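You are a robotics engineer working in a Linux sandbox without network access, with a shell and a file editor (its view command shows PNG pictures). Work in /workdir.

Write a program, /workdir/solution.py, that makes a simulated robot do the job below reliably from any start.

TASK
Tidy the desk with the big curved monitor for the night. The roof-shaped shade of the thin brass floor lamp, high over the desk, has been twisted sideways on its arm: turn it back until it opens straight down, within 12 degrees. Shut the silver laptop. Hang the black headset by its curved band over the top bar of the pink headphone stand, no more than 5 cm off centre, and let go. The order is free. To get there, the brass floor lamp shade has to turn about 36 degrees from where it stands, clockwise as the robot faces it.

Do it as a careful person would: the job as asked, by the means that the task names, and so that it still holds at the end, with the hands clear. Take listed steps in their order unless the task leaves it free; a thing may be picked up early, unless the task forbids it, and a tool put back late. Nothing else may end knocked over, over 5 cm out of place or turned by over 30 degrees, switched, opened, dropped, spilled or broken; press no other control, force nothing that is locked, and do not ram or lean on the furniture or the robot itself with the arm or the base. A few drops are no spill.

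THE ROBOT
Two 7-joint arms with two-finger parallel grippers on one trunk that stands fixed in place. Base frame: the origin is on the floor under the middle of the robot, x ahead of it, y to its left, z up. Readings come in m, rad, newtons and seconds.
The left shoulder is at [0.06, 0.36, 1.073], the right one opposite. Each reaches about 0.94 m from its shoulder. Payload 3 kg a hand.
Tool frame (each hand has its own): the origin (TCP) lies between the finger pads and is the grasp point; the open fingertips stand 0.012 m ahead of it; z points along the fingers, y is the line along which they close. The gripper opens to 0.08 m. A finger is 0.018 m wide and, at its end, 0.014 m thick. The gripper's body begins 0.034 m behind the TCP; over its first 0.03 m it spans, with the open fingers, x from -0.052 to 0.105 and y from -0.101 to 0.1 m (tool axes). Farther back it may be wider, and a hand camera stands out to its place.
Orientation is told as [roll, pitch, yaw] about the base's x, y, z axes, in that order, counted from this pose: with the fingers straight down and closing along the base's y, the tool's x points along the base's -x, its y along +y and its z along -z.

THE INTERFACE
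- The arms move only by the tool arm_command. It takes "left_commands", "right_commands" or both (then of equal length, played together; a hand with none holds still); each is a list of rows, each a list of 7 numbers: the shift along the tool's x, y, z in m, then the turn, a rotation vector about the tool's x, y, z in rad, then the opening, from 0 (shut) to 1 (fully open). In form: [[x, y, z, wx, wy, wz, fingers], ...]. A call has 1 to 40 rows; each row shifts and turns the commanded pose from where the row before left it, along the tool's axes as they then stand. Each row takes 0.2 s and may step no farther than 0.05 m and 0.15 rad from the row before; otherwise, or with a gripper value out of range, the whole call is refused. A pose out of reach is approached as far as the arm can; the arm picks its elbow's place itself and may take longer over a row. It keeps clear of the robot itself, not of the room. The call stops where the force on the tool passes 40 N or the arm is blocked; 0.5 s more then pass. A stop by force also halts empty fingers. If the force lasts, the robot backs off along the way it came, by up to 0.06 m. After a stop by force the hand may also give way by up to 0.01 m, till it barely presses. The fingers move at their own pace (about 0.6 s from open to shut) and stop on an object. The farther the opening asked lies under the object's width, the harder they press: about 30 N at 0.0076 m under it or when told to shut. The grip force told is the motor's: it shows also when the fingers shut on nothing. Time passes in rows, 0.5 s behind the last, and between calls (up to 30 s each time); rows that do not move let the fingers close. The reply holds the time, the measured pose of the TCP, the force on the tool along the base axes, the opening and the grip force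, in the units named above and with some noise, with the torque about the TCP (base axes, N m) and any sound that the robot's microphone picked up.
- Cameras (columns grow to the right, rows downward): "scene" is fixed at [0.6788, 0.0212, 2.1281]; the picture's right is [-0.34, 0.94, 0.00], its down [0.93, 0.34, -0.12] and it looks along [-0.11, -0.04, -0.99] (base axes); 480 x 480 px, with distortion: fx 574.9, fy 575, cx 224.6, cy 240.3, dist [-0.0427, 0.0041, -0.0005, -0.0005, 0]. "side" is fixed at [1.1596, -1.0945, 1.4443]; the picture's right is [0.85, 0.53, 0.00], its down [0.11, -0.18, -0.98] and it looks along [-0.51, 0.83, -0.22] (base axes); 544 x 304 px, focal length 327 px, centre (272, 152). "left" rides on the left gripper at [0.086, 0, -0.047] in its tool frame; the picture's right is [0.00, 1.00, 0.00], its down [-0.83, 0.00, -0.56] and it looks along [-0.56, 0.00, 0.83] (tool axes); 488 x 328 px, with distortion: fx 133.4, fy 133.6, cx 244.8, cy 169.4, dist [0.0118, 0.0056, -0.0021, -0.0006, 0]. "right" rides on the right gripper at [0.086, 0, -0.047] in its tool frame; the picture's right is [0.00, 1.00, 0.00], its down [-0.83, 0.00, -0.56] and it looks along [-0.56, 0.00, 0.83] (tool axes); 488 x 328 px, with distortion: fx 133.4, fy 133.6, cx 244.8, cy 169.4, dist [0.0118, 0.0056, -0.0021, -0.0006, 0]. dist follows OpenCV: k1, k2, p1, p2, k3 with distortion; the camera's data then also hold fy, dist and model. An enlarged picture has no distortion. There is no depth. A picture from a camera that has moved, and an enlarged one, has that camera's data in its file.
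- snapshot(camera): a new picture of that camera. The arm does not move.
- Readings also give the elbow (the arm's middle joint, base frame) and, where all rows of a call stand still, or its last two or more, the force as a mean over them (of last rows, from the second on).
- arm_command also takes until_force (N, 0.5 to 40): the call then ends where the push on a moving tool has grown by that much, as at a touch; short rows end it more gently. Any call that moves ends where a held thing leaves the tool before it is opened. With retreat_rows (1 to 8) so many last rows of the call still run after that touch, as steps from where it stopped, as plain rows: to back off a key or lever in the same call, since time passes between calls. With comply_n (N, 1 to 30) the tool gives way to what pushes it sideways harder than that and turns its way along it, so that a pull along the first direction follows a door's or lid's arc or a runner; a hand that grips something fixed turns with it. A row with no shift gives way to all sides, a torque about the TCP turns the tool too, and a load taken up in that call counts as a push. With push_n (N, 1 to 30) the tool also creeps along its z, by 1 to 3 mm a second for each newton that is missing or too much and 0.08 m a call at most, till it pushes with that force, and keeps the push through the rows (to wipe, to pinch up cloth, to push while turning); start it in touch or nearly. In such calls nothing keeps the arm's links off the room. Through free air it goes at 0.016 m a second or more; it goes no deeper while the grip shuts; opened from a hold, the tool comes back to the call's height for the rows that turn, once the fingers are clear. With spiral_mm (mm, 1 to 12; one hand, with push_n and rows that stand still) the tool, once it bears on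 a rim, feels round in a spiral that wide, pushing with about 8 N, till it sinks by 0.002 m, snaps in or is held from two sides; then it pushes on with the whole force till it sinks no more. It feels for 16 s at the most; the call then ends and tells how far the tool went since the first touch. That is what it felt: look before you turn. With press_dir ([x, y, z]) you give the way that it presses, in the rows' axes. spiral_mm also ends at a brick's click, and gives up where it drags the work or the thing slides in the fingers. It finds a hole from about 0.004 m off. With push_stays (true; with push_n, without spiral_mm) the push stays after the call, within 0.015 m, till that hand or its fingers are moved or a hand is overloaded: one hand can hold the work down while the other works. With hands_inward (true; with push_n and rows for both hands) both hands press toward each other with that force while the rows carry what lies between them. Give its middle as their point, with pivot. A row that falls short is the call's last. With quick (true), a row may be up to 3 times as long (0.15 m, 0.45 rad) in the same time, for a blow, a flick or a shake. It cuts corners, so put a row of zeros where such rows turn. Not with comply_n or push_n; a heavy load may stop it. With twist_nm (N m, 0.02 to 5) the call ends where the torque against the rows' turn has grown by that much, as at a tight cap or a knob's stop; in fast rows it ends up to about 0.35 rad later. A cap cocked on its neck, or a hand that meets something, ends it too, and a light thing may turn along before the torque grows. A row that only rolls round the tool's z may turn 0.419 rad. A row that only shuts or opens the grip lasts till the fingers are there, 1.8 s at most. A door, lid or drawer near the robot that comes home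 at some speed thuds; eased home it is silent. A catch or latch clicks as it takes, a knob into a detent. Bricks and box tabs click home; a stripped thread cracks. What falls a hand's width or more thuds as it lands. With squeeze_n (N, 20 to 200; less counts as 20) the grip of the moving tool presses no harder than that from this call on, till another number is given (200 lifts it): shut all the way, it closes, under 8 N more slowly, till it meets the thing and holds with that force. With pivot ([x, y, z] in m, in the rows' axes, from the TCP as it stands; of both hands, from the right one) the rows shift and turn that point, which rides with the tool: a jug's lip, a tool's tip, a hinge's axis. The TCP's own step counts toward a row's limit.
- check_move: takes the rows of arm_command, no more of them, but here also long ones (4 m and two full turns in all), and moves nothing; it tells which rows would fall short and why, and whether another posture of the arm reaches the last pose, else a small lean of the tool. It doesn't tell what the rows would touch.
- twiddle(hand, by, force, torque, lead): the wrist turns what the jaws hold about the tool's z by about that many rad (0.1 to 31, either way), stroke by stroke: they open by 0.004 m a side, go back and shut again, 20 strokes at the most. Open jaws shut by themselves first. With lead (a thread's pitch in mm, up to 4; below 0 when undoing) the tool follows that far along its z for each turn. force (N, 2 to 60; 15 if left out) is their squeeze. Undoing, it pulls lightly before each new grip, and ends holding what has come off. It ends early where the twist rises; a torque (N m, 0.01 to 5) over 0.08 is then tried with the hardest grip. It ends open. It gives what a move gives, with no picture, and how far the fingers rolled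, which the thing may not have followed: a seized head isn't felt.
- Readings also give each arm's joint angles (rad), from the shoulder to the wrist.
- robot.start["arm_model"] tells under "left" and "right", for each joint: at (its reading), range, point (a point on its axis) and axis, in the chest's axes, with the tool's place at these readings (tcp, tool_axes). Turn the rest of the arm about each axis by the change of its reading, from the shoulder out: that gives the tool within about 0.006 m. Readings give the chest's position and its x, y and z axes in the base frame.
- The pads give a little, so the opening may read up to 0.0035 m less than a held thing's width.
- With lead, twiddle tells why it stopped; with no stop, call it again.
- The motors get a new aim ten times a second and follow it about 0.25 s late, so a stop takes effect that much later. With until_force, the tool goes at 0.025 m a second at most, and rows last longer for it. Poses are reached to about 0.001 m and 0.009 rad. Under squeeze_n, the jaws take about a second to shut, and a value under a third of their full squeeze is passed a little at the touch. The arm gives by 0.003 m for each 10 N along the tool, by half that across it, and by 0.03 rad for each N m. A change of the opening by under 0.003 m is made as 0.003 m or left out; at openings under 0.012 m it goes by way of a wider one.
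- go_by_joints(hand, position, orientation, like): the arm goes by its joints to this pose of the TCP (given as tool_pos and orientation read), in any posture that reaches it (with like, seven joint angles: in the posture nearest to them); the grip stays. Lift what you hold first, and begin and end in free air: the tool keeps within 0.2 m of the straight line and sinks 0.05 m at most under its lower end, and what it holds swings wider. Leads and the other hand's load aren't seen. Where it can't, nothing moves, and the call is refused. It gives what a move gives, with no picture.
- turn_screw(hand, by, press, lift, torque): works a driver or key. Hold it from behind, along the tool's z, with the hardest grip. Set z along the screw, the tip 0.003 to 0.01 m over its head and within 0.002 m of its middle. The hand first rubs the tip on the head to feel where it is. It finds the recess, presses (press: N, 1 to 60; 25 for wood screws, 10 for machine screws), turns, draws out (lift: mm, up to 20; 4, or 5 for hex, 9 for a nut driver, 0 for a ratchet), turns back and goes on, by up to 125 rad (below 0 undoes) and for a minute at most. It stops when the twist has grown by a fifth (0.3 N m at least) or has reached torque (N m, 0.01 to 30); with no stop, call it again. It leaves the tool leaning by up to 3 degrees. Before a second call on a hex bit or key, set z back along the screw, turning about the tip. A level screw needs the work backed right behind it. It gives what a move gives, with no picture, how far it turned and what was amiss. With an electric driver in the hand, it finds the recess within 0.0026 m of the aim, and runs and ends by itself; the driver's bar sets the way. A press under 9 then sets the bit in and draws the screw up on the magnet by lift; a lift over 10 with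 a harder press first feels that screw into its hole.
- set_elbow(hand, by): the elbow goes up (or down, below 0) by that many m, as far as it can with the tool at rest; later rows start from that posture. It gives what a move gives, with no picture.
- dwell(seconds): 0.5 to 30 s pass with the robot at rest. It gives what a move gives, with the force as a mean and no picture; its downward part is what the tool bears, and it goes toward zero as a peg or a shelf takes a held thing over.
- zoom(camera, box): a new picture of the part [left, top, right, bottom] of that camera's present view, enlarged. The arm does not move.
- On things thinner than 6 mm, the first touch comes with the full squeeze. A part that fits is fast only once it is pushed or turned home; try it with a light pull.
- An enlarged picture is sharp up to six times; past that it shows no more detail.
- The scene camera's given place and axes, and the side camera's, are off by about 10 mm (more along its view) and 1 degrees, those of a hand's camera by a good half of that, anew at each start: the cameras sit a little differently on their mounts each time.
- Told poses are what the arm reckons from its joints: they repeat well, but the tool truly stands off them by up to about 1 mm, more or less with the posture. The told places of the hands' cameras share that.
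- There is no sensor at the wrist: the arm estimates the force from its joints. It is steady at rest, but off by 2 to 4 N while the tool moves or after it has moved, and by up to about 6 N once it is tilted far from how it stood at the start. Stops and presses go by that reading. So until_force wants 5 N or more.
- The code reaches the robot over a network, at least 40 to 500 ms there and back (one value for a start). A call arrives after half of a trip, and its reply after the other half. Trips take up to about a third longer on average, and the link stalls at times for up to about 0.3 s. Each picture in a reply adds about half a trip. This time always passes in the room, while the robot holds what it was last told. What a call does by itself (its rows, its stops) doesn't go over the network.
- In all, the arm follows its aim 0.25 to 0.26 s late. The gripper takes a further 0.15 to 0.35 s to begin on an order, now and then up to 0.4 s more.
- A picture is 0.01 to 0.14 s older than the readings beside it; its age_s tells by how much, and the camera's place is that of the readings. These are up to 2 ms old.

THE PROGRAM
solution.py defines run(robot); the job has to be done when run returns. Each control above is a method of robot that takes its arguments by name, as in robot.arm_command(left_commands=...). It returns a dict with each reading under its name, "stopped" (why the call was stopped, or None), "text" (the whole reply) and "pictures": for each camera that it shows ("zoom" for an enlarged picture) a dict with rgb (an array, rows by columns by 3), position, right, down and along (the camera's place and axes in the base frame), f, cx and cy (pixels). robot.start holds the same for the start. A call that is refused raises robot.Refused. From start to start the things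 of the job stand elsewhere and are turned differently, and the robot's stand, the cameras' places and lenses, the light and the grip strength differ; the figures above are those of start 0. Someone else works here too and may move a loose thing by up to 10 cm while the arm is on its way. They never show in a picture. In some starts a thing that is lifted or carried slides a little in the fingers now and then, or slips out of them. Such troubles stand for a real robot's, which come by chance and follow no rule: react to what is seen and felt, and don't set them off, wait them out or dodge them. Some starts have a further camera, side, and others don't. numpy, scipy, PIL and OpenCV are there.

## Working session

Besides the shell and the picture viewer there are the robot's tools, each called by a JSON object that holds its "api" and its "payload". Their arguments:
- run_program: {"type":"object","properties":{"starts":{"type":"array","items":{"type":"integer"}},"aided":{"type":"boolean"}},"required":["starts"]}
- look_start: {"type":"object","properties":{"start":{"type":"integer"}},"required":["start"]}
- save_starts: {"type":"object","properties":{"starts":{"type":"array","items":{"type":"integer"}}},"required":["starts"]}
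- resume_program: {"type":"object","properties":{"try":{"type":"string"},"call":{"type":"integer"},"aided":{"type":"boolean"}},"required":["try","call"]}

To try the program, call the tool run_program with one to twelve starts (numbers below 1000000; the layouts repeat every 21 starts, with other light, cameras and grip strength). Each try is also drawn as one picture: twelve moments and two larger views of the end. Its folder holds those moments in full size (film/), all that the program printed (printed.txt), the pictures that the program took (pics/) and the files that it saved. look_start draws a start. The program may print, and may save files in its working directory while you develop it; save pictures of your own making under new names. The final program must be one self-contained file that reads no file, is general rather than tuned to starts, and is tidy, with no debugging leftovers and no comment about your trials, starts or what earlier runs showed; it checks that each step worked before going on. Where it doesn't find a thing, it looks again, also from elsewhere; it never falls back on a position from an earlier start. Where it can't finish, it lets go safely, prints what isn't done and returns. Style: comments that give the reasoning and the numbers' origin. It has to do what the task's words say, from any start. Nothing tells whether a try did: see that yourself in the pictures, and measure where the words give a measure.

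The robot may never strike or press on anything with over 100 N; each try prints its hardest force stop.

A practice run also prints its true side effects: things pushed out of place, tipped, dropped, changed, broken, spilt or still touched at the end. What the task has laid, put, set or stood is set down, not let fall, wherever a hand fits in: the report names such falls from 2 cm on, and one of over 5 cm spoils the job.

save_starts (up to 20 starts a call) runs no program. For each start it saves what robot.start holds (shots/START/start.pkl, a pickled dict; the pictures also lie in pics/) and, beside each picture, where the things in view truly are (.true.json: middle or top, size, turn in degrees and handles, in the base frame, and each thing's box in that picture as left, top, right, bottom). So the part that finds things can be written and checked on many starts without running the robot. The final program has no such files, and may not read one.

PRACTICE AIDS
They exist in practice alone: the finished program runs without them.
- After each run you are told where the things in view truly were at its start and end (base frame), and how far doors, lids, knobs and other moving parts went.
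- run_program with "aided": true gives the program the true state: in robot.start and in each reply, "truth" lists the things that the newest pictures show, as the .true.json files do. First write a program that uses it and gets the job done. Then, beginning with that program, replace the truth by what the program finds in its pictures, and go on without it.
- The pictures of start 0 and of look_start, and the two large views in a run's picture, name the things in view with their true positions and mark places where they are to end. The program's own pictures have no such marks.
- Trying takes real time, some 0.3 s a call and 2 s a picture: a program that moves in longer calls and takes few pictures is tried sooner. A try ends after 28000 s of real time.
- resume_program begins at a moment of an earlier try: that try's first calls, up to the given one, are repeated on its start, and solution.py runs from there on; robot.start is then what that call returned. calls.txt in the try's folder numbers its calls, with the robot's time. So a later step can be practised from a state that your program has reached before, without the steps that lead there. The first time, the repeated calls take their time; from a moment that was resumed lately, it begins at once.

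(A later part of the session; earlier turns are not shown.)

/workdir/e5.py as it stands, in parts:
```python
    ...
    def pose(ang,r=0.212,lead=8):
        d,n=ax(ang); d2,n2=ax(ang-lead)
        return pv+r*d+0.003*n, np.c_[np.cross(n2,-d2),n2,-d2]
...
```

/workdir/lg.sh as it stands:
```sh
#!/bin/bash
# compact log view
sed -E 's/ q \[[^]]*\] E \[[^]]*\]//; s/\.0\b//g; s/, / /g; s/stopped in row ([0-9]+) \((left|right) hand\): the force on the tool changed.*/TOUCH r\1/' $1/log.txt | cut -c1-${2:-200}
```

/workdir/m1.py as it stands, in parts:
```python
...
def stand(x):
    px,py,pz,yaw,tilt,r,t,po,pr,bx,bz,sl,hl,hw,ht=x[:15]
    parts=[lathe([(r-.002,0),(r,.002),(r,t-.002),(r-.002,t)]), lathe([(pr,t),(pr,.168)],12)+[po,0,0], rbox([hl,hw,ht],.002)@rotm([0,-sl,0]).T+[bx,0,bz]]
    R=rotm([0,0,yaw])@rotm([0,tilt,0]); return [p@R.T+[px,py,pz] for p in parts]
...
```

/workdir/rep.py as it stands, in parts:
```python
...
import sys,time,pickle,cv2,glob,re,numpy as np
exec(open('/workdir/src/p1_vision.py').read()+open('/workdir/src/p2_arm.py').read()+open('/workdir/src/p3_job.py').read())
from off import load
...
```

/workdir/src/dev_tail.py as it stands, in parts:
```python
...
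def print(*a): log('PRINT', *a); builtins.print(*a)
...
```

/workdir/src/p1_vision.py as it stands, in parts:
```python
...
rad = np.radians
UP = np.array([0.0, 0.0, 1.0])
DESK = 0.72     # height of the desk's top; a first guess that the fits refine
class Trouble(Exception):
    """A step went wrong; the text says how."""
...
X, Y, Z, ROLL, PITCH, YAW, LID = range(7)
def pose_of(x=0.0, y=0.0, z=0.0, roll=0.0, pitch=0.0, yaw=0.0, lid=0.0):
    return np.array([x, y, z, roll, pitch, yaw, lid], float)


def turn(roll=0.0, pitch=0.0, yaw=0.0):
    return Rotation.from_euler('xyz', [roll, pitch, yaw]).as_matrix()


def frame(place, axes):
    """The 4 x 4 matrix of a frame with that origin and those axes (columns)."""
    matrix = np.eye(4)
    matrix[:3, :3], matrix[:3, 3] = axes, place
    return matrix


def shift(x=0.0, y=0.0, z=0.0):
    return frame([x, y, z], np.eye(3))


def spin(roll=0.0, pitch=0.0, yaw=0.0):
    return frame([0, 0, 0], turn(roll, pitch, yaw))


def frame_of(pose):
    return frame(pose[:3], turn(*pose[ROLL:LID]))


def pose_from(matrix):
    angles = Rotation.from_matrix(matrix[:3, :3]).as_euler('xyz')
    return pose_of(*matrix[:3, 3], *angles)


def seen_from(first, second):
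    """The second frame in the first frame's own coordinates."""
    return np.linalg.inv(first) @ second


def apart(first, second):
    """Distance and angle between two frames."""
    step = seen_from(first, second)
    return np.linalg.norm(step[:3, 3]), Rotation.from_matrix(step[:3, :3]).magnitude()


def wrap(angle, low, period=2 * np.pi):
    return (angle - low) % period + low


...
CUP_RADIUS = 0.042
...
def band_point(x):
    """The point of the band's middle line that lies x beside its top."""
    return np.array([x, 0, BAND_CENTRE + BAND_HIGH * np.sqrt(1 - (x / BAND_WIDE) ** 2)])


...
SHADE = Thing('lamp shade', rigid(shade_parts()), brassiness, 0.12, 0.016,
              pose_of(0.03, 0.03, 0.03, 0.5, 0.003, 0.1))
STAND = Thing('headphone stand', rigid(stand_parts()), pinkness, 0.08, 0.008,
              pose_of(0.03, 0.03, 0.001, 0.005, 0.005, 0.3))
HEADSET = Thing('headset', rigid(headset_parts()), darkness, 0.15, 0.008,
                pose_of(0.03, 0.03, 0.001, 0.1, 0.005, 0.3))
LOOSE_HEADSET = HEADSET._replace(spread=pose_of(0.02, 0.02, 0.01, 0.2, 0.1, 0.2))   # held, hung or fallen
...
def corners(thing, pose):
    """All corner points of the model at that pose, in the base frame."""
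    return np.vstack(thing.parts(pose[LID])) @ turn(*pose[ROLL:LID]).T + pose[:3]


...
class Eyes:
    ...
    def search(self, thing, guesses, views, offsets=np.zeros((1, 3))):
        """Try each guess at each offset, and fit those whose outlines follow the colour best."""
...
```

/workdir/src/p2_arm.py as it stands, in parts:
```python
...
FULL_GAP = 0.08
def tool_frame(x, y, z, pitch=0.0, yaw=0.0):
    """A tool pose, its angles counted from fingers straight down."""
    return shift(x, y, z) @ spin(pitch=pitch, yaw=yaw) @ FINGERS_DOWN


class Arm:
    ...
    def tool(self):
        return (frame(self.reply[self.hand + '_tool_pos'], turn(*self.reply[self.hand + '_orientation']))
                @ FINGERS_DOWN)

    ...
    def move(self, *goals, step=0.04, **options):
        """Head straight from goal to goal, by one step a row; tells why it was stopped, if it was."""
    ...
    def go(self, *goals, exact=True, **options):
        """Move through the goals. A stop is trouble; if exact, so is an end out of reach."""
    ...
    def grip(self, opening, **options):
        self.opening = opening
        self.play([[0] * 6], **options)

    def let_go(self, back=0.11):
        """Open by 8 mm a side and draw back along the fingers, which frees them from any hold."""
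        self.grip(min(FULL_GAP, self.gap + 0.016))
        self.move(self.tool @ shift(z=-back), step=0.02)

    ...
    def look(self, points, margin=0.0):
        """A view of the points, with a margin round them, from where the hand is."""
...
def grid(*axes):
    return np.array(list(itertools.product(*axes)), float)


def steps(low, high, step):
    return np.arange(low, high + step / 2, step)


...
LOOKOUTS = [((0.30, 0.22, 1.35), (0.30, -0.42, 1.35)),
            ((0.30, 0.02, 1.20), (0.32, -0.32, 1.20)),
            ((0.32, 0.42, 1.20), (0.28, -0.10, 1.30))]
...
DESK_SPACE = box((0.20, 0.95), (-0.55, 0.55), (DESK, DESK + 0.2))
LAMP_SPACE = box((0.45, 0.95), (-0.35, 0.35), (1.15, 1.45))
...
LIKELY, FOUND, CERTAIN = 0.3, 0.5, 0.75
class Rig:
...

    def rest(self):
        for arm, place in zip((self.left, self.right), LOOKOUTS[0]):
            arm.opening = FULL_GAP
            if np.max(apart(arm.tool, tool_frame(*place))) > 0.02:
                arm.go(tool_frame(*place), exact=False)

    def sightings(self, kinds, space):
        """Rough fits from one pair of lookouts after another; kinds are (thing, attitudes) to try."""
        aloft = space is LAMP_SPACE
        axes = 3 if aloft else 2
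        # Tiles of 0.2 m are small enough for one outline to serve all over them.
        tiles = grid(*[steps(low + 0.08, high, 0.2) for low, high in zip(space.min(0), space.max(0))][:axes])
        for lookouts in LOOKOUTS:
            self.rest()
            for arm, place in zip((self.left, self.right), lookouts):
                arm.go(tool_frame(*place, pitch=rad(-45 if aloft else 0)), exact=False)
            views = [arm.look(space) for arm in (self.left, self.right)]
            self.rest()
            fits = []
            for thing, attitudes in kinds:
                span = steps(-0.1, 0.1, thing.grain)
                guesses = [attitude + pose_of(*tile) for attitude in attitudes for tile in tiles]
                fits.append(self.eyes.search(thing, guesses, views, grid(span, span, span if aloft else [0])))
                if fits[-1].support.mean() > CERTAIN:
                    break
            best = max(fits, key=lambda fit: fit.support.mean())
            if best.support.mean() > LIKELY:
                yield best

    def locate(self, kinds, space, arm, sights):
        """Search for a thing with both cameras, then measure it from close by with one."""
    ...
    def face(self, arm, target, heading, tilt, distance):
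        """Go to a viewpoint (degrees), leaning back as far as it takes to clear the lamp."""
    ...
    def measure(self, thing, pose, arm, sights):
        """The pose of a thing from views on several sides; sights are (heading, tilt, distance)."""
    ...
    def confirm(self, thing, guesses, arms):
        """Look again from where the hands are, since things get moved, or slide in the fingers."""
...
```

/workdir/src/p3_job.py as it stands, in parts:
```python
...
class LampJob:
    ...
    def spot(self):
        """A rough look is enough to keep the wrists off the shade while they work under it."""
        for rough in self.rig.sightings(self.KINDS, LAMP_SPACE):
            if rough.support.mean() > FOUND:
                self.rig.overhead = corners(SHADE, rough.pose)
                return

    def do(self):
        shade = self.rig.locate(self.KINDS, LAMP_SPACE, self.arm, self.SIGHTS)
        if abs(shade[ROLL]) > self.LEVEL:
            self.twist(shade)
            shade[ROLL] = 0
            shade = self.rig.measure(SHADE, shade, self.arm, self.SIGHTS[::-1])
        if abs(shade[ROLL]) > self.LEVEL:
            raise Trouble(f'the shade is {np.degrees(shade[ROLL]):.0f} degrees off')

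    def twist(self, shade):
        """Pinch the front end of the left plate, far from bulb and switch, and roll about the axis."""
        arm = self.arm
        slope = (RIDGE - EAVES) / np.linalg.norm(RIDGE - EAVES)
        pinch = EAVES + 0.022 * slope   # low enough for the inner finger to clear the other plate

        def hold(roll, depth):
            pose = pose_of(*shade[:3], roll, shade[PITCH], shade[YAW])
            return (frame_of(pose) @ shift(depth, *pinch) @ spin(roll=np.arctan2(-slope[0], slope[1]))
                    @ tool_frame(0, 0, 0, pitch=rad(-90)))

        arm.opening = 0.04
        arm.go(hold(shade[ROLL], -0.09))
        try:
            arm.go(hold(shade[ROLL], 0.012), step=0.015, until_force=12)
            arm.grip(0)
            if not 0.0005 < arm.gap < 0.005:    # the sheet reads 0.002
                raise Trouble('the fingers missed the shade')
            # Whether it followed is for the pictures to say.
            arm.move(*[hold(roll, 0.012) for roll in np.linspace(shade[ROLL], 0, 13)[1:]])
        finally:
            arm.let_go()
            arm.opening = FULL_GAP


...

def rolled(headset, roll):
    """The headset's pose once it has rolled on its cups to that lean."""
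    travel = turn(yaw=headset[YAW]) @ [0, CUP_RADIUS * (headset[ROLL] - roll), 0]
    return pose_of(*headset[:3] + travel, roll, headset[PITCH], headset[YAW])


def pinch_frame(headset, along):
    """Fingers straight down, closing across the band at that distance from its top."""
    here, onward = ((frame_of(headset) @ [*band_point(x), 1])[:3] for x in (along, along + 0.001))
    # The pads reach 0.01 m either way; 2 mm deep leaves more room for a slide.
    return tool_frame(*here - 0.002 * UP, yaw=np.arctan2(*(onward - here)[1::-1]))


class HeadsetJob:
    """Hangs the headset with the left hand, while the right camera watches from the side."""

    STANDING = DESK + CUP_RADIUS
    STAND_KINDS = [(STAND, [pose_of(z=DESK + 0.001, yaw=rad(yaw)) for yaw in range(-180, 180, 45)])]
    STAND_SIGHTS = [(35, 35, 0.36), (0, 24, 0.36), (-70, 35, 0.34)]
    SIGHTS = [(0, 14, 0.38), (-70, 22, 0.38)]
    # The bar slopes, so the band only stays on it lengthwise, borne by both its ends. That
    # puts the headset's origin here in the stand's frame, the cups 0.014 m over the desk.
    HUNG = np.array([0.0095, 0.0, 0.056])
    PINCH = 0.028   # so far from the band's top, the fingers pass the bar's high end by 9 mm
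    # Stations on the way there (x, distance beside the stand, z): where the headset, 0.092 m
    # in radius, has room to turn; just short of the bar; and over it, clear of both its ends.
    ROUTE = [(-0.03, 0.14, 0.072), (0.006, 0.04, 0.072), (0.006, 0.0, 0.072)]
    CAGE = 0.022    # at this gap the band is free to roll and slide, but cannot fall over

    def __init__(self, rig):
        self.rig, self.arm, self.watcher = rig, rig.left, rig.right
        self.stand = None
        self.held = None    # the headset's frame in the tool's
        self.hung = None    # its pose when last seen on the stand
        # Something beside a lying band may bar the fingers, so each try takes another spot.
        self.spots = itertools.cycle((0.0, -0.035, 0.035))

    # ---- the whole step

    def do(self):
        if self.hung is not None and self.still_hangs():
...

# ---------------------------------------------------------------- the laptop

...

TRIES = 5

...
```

```bash
cd /workdir && for d in runs/015_*; do ./lg.sh $d 210 | awk '/CONFIRM LAPTOP/{f=1} /FIT COVER/{f=0} f' | grep -E 'R 17 |until_force.: 18' | sed -E 's/.* t [0-9.]+ //' | cut -c1-90 | tr '\n' '|'; echo; done
python3 - <<'E'
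p='/workdir/src/p2_arm.py'; s=open(p).read()
old=s[s.index("    def rest(self):"):s.index("    def sightings(")]
new='''    def look_out(self, places, pitch=0.0):
        for arm, place in zip((self.left, self.right), places):
            arm.opening = FULL_GAP
            if np.max(apart(arm.tool, tool_frame(*place, pitch))) > 0.02:
                arm.go(tool_frame(*place, pitch), exact=False)

    def rest(self):
        self.look_out(LOOKOUTS[0])

'''
s=s.replace(old,new)
s=s.replace("""            for arm, place in zip((self.left, self.right), lookouts):
                arm.go(tool_frame(*place, pitch=rad(-45 if aloft else 0)), exact=False)
""","""            self.look_out(lookouts, rad(-45 if aloft else 0))
""")
open(p,'w').write(s)

p='/workdir/src/p3_job.py'; s=open(p).read()
old=s[s.index("        for rough in self.rig.sightings(self.KINDS, LAMP_SPACE):"):s.index("    def do(self):\n        shade")]
new='''        best = 0
        for rough in self.rig.sightings(self.KINDS, LAMP_SPACE):
            if rough.support.mean() > best:
                best, self.rig.overhead = rough.support.mean(), corners(SHADE, rough.pose)
            if best > FOUND:
                return

'''
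s=s.replace(old,new)
old=s[s.index("def rolled(headset, roll):"):s.index("# ---------------------------------------------------------------- the laptop")]
new='''def rolled(headset, roll):
    """The headset's pose once it has rolled on its cups to that lean."""
    travel = turn(yaw=headset[YAW]) @ [0, CUP_RADIUS * (headset[ROLL] - roll), 0]
    return pose_of(*headset[:3] + travel, roll, headset[PITCH], headset[YAW])


def other_way_round(headset):
    """The headset looks the same half a turn on, so this pose describes it as well."""
    return pose_from(frame_of(headset) @ spin(yaw=np.pi))


def pinch_frame(headset, along):
    """Fingers straight down, closing across the band at that distance from its top."""
    here, onward = ((frame_of(headset) @ [*band_point(x), 1])[:3] for x in (along, along + 0.001))
    # The pads reach 0.01 m either way; 2 mm deep leaves more room for a slide.
    return tool_frame(*here - 0.002 * UP, yaw=np.arctan2(*(onward - here)[1::-1]))


def raised_pinch(headset):
    """Where the fingers take a fallen band to lift it: over the ground that it now covers."""
    pinch = pinch_frame(headset, 0)
    return frame([*0.4 * pinch[:2, 3] + 0.6 * headset[:2], DESK + 0.185], pinch[:3, :3])


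class HeadsetJob:
    """Hangs the headset with the left hand; the right one watches from the side and helps."""

    STANDING = DESK + CUP_RADIUS
    LYING = rad(104)    # its roll with the band's top on the desk
    FALLEN = rad(35)    # from this roll on, the band has to be raised before it can be carried
    STAND_KINDS = [(STAND, [pose_of(z=DESK + 0.001, yaw=rad(yaw)) for yaw in range(-180, 180, 45)])]
    STAND_SIGHTS = [(35, 35, 0.36), (0, 24, 0.36), (-70, 35, 0.34)]
    SIGHTS = [(0, 14, 0.38), (-70, 22, 0.38)]
    # The bar slopes, so the band only stays on it lengthwise, borne by both its ends. That
    # puts the headset's origin here in the stand's frame, the cups 0.014 m over the desk.
    HUNG = np.array([0.0095, 0.0, 0.056])
    PINCH = 0.028   # so far from the band's top, the fingers pass the bar's high end by 9 mm
    CAGE = 0.022    # at this gap the band is free to roll and slide, but cannot fall over
    # It is carried leaning, so that it topples onto free desk should it slip.
    LEAN = rad(12)
    # Stations on the way (x, distance beside the stand, z, lean): where the headset, 0.092 m
    # in radius, has room to turn; just short of the bar; and over it, clear of both its ends.
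    ROUTE = [(-0.03, 0.14, 0.072, LEAN), (0.006, 0.04, 0.072, LEAN), (0.006, 0.0, 0.072, 0.0)]

    def __init__(self, rig):
        self.rig, self.arm, self.helper = rig, rig.left, rig.right
        self.stand = None
        self.held = None        # the headset's frame in the tool's
        self.hung = None        # its pose when last seen on the stand
        self.barred = False     # whether the hand has met something on its way down to the band

    # ---- the whole step

    def do(self):
        if self.hung is not None and self.still_hangs():
            return
        headset = self.survey()
        if self.cramped(headset):
            self.pull_free(headset)
            headset = self.survey()
            if self.cramped(headset):
                raise Trouble('the hand has no room to reach the band')
        if not self.hangs(headset):
            try:
                self.pick(headset)
                self.carry()
                headset = self.hook_on()
            except Trouble:
                self.give_up_hold()
                raise
            headset = self.rig.measure(LOOSE_HEADSET, headset, self.arm, self.SIGHTS)
            if not self.hangs(headset):
                raise Trouble('the headset did not stay on the bar')
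        self.hung = headset

    def survey(self):
        """Find the stand, and the headset in whatever way it stands, lies or hangs; tells its pose."""
        self.stand = self.rig.locate(self.STAND_KINDS, DESK_SPACE, self.arm, self.STAND_SIGHTS)
        upright = [pose_of(z=self.STANDING, yaw=rad(yaw)) for yaw in range(0, 180, 12)]
        others = [pose_of(z=self.STANDING, roll=self.LYING * quarters / 4, yaw=rad(yaw))
                  for quarters in (1, 2, 3, 4) for yaw in range(0, 360, 15)]
        others.append(pose_of(z=self.stand[Z] + self.HUNG[2], yaw=self.stand[YAW]))
        headset = self.rig.locate([(HEADSET, upright), (LOOSE_HEADSET, upright + others)],
                                  DESK_SPACE, self.arm, self.SIGHTS)
        # Take the way round that suits the range of the left wrist.
        return other_way_round(headset) if wrap(headset[YAW], rad(-135)) > rad(45) else headset

    def still_hangs(self):
        headset, self.hung = self.hung, None
        try:
            self.stand = self.rig.measure(STAND, self.stand, self.arm, self.STAND_SIGHTS[::2])
            return self.hangs(self.rig.measure(LOOSE_HEADSET, headset, self.arm, self.SIGHTS))
        except NotSeen:
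            return False

    # ---- the headset and the stand

    @property
    def site(self):
        """The stand's frame, set level."""
        return frame_of(pose_of(*self.stand[:3], yaw=self.stand[YAW]))

    def on_site(self, headset, point=(0, 0, 0)):
        """A point of the headset in the stand's frame."""
        return (seen_from(self.site, frame_of(headset)) @ [*point, 1])[:3]

    def side_of(self, headset):
        """Which side of the bar the headset is on; from over it, the side with the free desk."""
        return 1 if self.on_site(headset)[1] > 0.02 else -1

    def hangs(self, headset):
        """The band's top is over the bar (0.029 m wide), and the cups are off the desk."""
        x, y, _ = self.on_site(headset, band_point(0))
        return abs(x) < 0.03 and abs(y) < 0.014 and self.on_site(headset)[2] > self.HUNG[2] - 0.007

    def spot_on(self, headset):
        """How far from its top to pinch the band."""
        if abs(headset[ROLL]) > self.FALLEN:
            return 0.0
        x, y, _ = self.on_site(headset, band_point(0))
        beside_bar = abs(y) < 0.055     # then the open fingers only get down beyond its high end
        return np.clip(self.HUNG[0] + self.PINCH - x, self.PINCH, 0.05) if beside_bar else self.PINCH

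    def cramped(self, headset):
        """Whether the gripper's body has no room to come down to a leaning band, or to raise it."""
        if abs(headset[ROLL]) < rad(15):
            return False    # the body stays above the bar
        pinch = pinch_frame(headset, self.spot_on(headset))
        places = np.linspace(pinch[:3, 3], raised_pinch(headset)[:3, 3], 5)
        x, y, z = ((corners(STAND, self.stand) - places[:, None]) @ pinch[:3, :3]).T
        # The body's told extent, with 0.012 m to spare round it and 0.003 m under it.
        return self.barred or np.any((-0.064 < x) & (x < 0.117) & (abs(y) < 0.113) & (z < -0.031))

    def pull_free(self, headset):
        """Take the headset by a cup with the right hand, and lay it on the free desk beside the stand."""
        arm, self.barred = self.helper, False
        if headset[ROLL] < 0:
            headset = other_way_round(headset)  # now the band lies toward its own -y
        cup = max(([side * 0.065, 0, 0] for side in (-1, 1)),
                  key=lambda cup: np.linalg.norm(self.on_site(headset, cup)[:2] - self.HUNG[:2]))
        # The hand tilts back from the band, and forward as it lays the band down. Beyond
        # 38 degrees its camera would meet the desk. Its body ends 0.012 m over the cup's rim.
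        tilt = min(rad(38), (self.LYING - headset[ROLL]) / 2)
        grasp = (tool_frame(*(frame_of(headset) @ [*cup, 1])[:3], -tilt, headset[YAW] - np.pi / 2)
                 @ shift(z=-0.02))
        # Its middle, 0.05 m from the cups, goes so far out that the body then passes the bar.
        turned = wrap(self.stand[YAW] - headset[YAW], -np.pi / 2, np.pi)
        middle = (self.site @ [-0.045, self.side_of(headset) * 0.22, CUP_RADIUS + 0.002, 1])[:3]
        laid = pose_of(*middle + turn(yaw=headset[YAW] + turned) @ [0, 0.05, 0],
                       self.LYING, 0, headset[YAW] + turned)
        self.rig.rest()
        arm.opening = 0.06
        arm.go(grasp @ shift(z=-0.17), grasp @ shift(z=-0.12))
        try:
            arm.go(grasp, step=0.005, until_force=8)
            arm.grip(0, squeeze_n=20)
            if not 0.028 < arm.gap < 0.04:      # a cup is 0.034 m thick
                raise Trouble('the fingers missed the cup')
            hold = seen_from(frame_of(headset), grasp)
            arm.move(*[frame_of(pose) @ hold for pose in np.linspace(headset, laid, 9)[1:]],
                     step=0.005, until_force=15)
        finally:
            arm.let_go(back=0.15)

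    # ---- what is in the hand

    @property
    def headset(self):
        return pose_from(self.arm.tool @ self.held)

    def tool_for(self, headset_frame):
        return headset_frame @ np.linalg.inv(self.held)

    def holding(self):
        return self.arm.opening == 0 and 0.012 < self.arm.gap < 0.02    # the band reads 0.016

    def close_on(self, headset, **options):
        self.held = seen_from(self.arm.tool, frame_of(headset))
        self.arm.grip(0, **options)
        if not self.holding():
            raise Trouble('the fingers missed the band')

    def check_hold(self, arms, rolls=(0,)):
        """See how the headset now sits in the fingers; tells how far it has moved in them."""
        if not self.holding():
            raise Trouble('the headset slipped out of the fingers')
        # It swings about the pads' centre, or rolls about the band.
        guesses = [pose_from(self.arm.tool @ spin(roll, rad(swing)) @ self.held)
                   for roll in rolls for swing in range(-18, 19, 6)]
        before = self.held
        self.held = seen_from(self.arm.tool, frame_of(self.rig.confirm(LOOSE_HEADSET, guesses, arms)))
        return apart(before, self.held)[0]

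    def well_held(self):
        distance, angle = apart(np.linalg.inv(self.held), pinch_frame(pose_of(), self.PINCH))
        return distance < 0.007 and angle < rad(12)

    # ---- picking it up

    def pick(self, headset):
        arm, along = self.arm, self.spot_on(headset)
        arm.opening = 0.036
        # Look on the way down, last with the fingertips 0.01 m over a standing band.
        for height, step in ((DESK + 0.25, 0.04), (DESK + 0.208, 0.015)):
            above = pinch_frame(headset, along)
            above[2, 3] = height
            arm.go(above, step=step)
            headset = self.rig.confirm(HEADSET, [headset], [arm])
        pinch = pinch_frame(headset, along)
        # Over a lying band, this ends with the fingertips on the desk, 0.006 m short.
        if arm.move(shift(z=arm.tool[2, 3] - pinch[2, 3]) @ pinch, pinch, step=0.004, until_force=8):
            self.barred = arm.tool[2, 3] > pinch[2, 3] + 0.011
            if self.barred:
                raise Trouble('something bars the way to the band')
            arm.move(shift(z=0.001) @ arm.tool)
        if abs(headset[ROLL]) > self.FALLEN:
            # The band rolls between lightly shut pads as it rises, and the cups come under it.
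            self.close_on(headset, squeeze_n=20)
            arm.go(raised_pinch(headset), step=0.01)
            self.check_hold([arm], np.linspace(0, headset[ROLL], 13))
            self.regrip()
        else:
            self.close_on(headset, squeeze_n=200)
            self.check_hold([arm])

    def set_down(self):
        """Lower both cups onto the desk and loosen the fingers; tells the headset's pose."""
        level = self.headset
        level[Z], level[PITCH] = max(level[Z], self.STANDING), 0
        self.arm.go(self.tool_for(frame_of(level)), step=0.01)
        level[Z] = self.STANDING - 0.007
        self.arm.move(self.tool_for(frame_of(level)), step=0.002, until_force=6)
        self.arm.grip(self.CAGE)
        return self.headset

    def regrip(self):
        """Stand the headset up within the loosened fingers, and take it anew at the right spot."""
        headset = self.rig.confirm(LOOSE_HEADSET, [self.set_down()], [self.arm])
        for _ in range(4):
            along = (np.linalg.inv(frame_of(headset)) @ self.arm.tool)[0, 3].clip(-0.05, 0.05)
            if abs(headset[ROLL]) < rad(4) and abs(along - self.PINCH) < 0.003:
                break
            # Follow the arc of its lean, and then the arch of its band.
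            way = [pinch_frame(rolled(headset, roll), along) for roll in np.linspace(headset[ROLL], 0, 5)]
            headset = rolled(headset, 0)
            way += [pinch_frame(headset, x) for x in np.linspace(along, self.PINCH, 4)[1:]]
            self.arm.go(*way, step=0.008)
            guesses = [rolled(headset, rad(roll)) for roll in (-10, 0, 10)]
            headset = self.rig.confirm(LOOSE_HEADSET, guesses, [self.arm])
        self.arm.go(pinch_frame(headset, self.PINCH), step=0.008)
        self.close_on(headset, squeeze_n=200)
        self.check_hold([self.arm])

    def give_up_hold(self):
        """Set a held headset down clear of the stand, and take the hand away."""
        if self.holding():
            try:
                self.step_aside()
                self.set_down()
            except Trouble as trouble:
                print('While setting the headset down:', trouble)
        self.arm.let_go(back=max(0.0, DESK + 0.25 - self.arm.tool[2, 3]))

    # ---- taking it to the stand

    def at_stand(self, x, y, z, roll=0.0):
        """The tool pose that holds the headset at that place in the stand's frame."""
        return self.tool_for(self.site @ shift(x, y, z) @ spin(roll))

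    def step_aside(self):
        """Take the headset sideways out of the stand's way, if need be."""
        _, y, z = self.on_site(self.headset)
        _, room, height, _ = self.ROUTE[0]
        if abs(y) < room - 0.005:
            # Near the stand the cups have to clear its foot, and the band its bar.
            raised = shift(z=max(0.0, height - z) if abs(y) < 0.1 else 0.0) @ self.arm.tool
            aside = self.site[:3, 1] * (self.side_of(self.headset) * room - y)
            self.arm.go(raised, shift(*aside) @ raised, step=0.01)

    def lift(self):
        """Bring the headset off the desk and clear of the stand, sitting well in the fingers."""
        for _ in range(4):
            headset = self.headset
            # It leans away from the stand if close by, else chiefly away from the desk's front edge.
            close = np.linalg.norm(self.on_site(headset)[:2]) < 0.12
            safe = self.site[:3, 1] * self.side_of(headset) * 0.1 + [0.0 if close else 1.0, 0, 0]
            roll = np.copysign(self.LEAN, safe @ turn(yaw=headset[YAW]) @ [0, -1, 0])
            leaning = self.tool_for(frame_of(rolled(headset, roll)))
            self.arm.go(leaning, shift(z=0.016) @ leaning, step=0.01)
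            self.check_hold([self.arm])
            self.step_aside()
            if self.well_held():
                return
            self.regrip()
        raise Trouble('the band sits badly in the fingers')

    def carry(self):
        """From station to station, going on only when headset and stand are where they should be."""
        arms, station = [self.arm, self.helper], 0
        self.lift()
        for _ in range(15):
            x, beside, z, lean = self.ROUTE[station]
            side = self.side_of(self.headset)
            self.arm.go(*[self.at_stand(x, side * beside, z, roll)
                          for roll in (self.headset[ROLL], -side * lean)], step=0.015)
            if station == 0:
                self.rig.face(self.helper, self.stand[:3] + [0, -0.07, 0.11], 72, 60, 0.48)
            slide = self.check_hold(arms)
            if station < len(self.ROUTE) - 1 and self.check_stand(arms) > 0.005:
                self.step_aside()
                station = 0
            elif station == 0 and not self.well_held():
                self.regrip()
                self.lift()
            elif slide < 0.004:
                station += 1
                if station == len(self.ROUTE):
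                    return
        raise Trouble('the headset keeps sliding in the fingers')

    def check_stand(self, arms):
        """See where the stand now is; tells how far it has been moved."""
        before = self.stand
        try:
            self.stand = self.rig.confirm(STAND, [before], arms)
        except NotSeen:
            views = [arm.look(corners(STAND, before), margin=0.13) for arm in arms]
            span = steps(-0.12, 0.12, STAND.grain)
            guesses = [before + pose_of(yaw=rad(yaw)) for yaw in range(-180, 180, 30)]
            rough = self.rig.eyes.search(STAND, guesses, views, grid(span, span, [0]))
            self.stand = self.rig.confirm(STAND, [rough.pose], arms)
        return np.linalg.norm(self.stand[:3] - before[:3])

    def hook_on(self):
        """Lower the band until the bar bears it, and let go; tells where the headset is."""
        self.arm.go(self.at_stand(*self.HUNG + 0.008 * UP), step=0.005)
        self.arm.move(self.at_stand(*self.HUNG - 0.006 * UP), step=0.002, until_force=6)
        headset = self.headset
        self.arm.grip(self.CAGE)    # it settles between the fingers before they leave
        self.arm.grip(0.05)
        self.arm.go(shift(z=0.07) @ self.arm.tool, step=0.02)
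        self.helper.go(tool_frame(*LOOKOUTS[0][1]), exact=False)
        return headset


'''
s=s.replace(old,new)
s=s.replace("TRIES = 5","TRIES = 8")
s=s.replace("""            arm.grip(0)
            if not 0.003 < arm.gap""","""            arm.grip(0, squeeze_n=200)
            if not 0.003 < arm.gap""")
s=s.replace("""            arm.grip(0)
            if not 0.0005 < arm.gap""","""            arm.grip(0, squeeze_n=200)
            if not 0.0005 < arm.gap""")
open(p,'w').write(s)
E
./mk.sh; cat runs/015_start32/calls.txt | sed -n 80,88p; cat e7.py
```

```text
[0.5408 -0.1863 0.7681] [0 0 62] F [-6 3.4 6.4] gap 0  |[0.5417 -0.1876 0.7533] [-0 0 62] F [-1 1.7 -0.8] gap 0 TOUCH r22|
[0.4905 -0.237 0.7694] [0 0 62] F [-0.2 -0.7 8.5] gap 0  |[0.4907 -0.2377 0.7544] [-0 0 62] F [-0.1 1.4 -0.5] gap 0 TOUCH r22|
[0.4899 -0.238 0.7696] [0 0 62] F [-1.2 0.8 4.9] gap 0  |[0.4898 -0.2391 0.7539] [-0 0 63] F [0 -0.7 0.6] gap 0 TOUCH r22|
[0.5909 -0.1381 0.7691] [-0 -0 62] F [-2.4 1.1 4.7] gap 0  |[0.5911 -0.1385 0.7542] [0 0 62] F [-1.1 -0.1 -0.8] gap 0 TOUCH r23|
[0.5888 -0.1887 0.7706] [-0 0 62] F [-3.6 2.1 5.3] gap 0  |[0.5886 -0.1896 0.7543] [-0 -0 62] F [-3.2 -0.4 3.5] gap 0 TOUCH r23|
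[0.5405 -0.1902 0.7701] [1 -0 62] F [-3.4 -0.6 7.6] gap 0  |[0.5426 -0.1909 0.7537] [0 0 62] F [0.8 -1.5 1.3] gap 0 TOUCH r23|
[0.5897 -0.1875 0.7717] [0 0 62] F [-6.8 2.9 12.6] gap 0  |[0.5924 -0.189 0.7535] [0 0 62] F [-1.2 0.6 1.4] gap 0 TOUCH r26|
[0.5412 -0.1864 0.7701] [0 -0 62] F [-5.4 2.3 8.2] gap 0  |[0.5423 -0.1866 0.7549] [0 -0 62] F [-0.5 0.3 -0.5] gap 0.0101 stopped in row 18 (right ha|
[0.5399 -0.1867 0.7701] [1 -0 62] F [-7.6 0 10.1] gap 0  |[0.5423 -0.1874 0.7538] [-0 0 62] F [-1.7 0.5 2.2] gap 0 TOUCH r25|
[0.5408 -0.1871 0.7687] [0 0 61] F [-0.4 2.1 3] gap 0  |[0.5406 -0.1887 0.7535] [0 0 61] F [-2 1.4 1.1] gap 0 TOUCH r22|
[0.5895 -0.1365 0.77] [0 0 62] F [-2.4 0.5 8.2] gap 0  |[0.5918 -0.1372 0.7539] [0 0 62] F [-1.6 1 1.9] gap 0 TOUCH r24|
[0.5389 -0.1866 0.7683] [0 0 62] F [-2 1.3 4.4] gap 0  |[0.5385 -0.1867 0.7537] [-0 0 62] F [-0.8 0.3 -0.5] gap 0.01 stopped in row 17 (right hand|
built
80 154.3 s arm_command
81 154.6 s zoom
82 156.6 s arm_command
83 158.0 s arm_command
84 159.4 s arm_command
85 162.6 s arm_command
86 163.6 s arm_command
87 164.7 s arm_command
88 165.0 s zoom


def run(robot):
    job = Job(robot); arm = job.left; w = job.right
    h = true_pose('headset'); h[YAW] = wrap(h[YAW], rad(-135), np.pi)
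    s = true_pose('headphone stand')
    def T():
        t = _T['headset']; log('   T', t['centre'], t.get('yaw'), t.get('tilt'), 'tool', arm.tool[:3, 3], 'gap', arm.gap)
    G = tool_frame(0.028, 0, band_height(0.028) - 0.002)
    grasp = frame_of(h) @ G
    arm.opening = 0.6
    arm.go(shift(z=0.1) @ grasp); arm.go(grasp, step=0.02); T()
    arm.grip(0)
    arm.go(shift(z=0.016) @ grasp, step=0.01); T()
    p = pose_of(s[X] - 0.03, s[Y] - 0.15, h[Z])
    arm.go(shift(z=0.016) @ frame_of(p) @ G, step=0.02); T()
    # careful set-down and release
    arm.send(arm.rows([shift(z=-0.006) @ frame_of(p) @ G], 0.002), until_force=6); T()
    arm.grip(0.3); T()
    for k in range(3): arm.stay(5); T()
    arm.grip(0.7); T()
    for k in range(3): arm.stay(5); T()
    arm.go(frame_of(p) @ G, step=0.02)
    arm.grip(0); T()
    p[ROLL] = rad(6)
    arm.go(shift(z=0.028) @ frame_of(p) @ G, step=0.01); T()
    arm.grip(0.8); T()
    for k in range(3): arm.stay(3); T()
    job.rest(arm); job.rest(w); T()
    views = [a.look(DESK_SPACE) for a in (arm, w)]
    guesses = [pose_of(p[X], p[Y], DESK + CUP_RADIUS, rad(r), 0, rad(y)) for r in (0, 50, 104) for y in range(0, 360, 15)]
    f = job.eyes.search(HEADSET, views, guesses, grid(*[steps(-0.14, 0.14, 0.008)] * 2, [0]))
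    log(f.pose * [1, 1, 1, 57.3, 57.3, 57.3, 1])
    h = job.measure(HEADSET, f.pose, arm, [(0, 14, 0.38), (-70, 22, 0.38)]).pose
    log(repr(h))
```

{"api": "resume_program", "payload": {"try": "015_start32", "call": 85, "aided": true}}

```text
start 32: the program ran to its end; ended at 684 s after 217 calls; force stops 0; side effects: none; picture: runs/016_start32/film.png
truly, at the start (base frame, m): brass floor lamp shade middle [0.661, 0.017, 1.32], turned to -36.0 degrees (shut -40.0, open 40.0); silver laptop lid middle [0.735, -0.292, 0.844], turned to 104.1 degrees (shut 0.0, open 130.0); headset middle [0.389, 0.052, 0.813], turned 97.0 degrees; headphone stand middle [0.478, 0.17, 0.812], turned -90.0 degrees
truly, at the end (base frame, m): brass floor lamp shade middle [0.66, 0.009, 1.322], turned to -0.6 degrees (shut -40.0, open 40.0); silver laptop lid middle [0.61, -0.225, 0.739], turned to -0.0 degrees (shut 0.0, open 130.0); headset middle [0.492, 0.179, 0.828], turned 91.0 degrees; headphone stand middle [0.482, 0.179, 0.812], turned -89.0 degrees
truly, parts that move: brass floor lamp shade turns from -40 (shut) to 40 (open) degrees: -36 at the start, -36.6 to -0.6 on the way, -0.6 at the end; silver laptop lid turns from 0 (shut) to 130 (open) degrees: 104.1 at the start, -0 to 104.2 on the way, -0 at the end; silver laptop power button slides from 0 (shut) to 2 (open) mm: -0 at the start, -0 to -0 on the way, -0 at the end; mist diffuser lid turns from 0 (shut) to 100 (open) degrees: -0 at the start, -0 to -0 on the way, -0 at the end; brass floor lamp switch turns from -12 (shut) to 12 (open) degrees: -12 at the start, -12 to -12 on the way, -12 at the end; mist diffuser mist button slides from 0 (shut) to 2 (open) mm: -0 at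 the start, -0 to -0 on the way, -0 at the end
Hanging the headset: the left hand was stopped: stopped in row 11 (left hand): the held thing left the tool; the commanded pose is now the measured one
Done.
```

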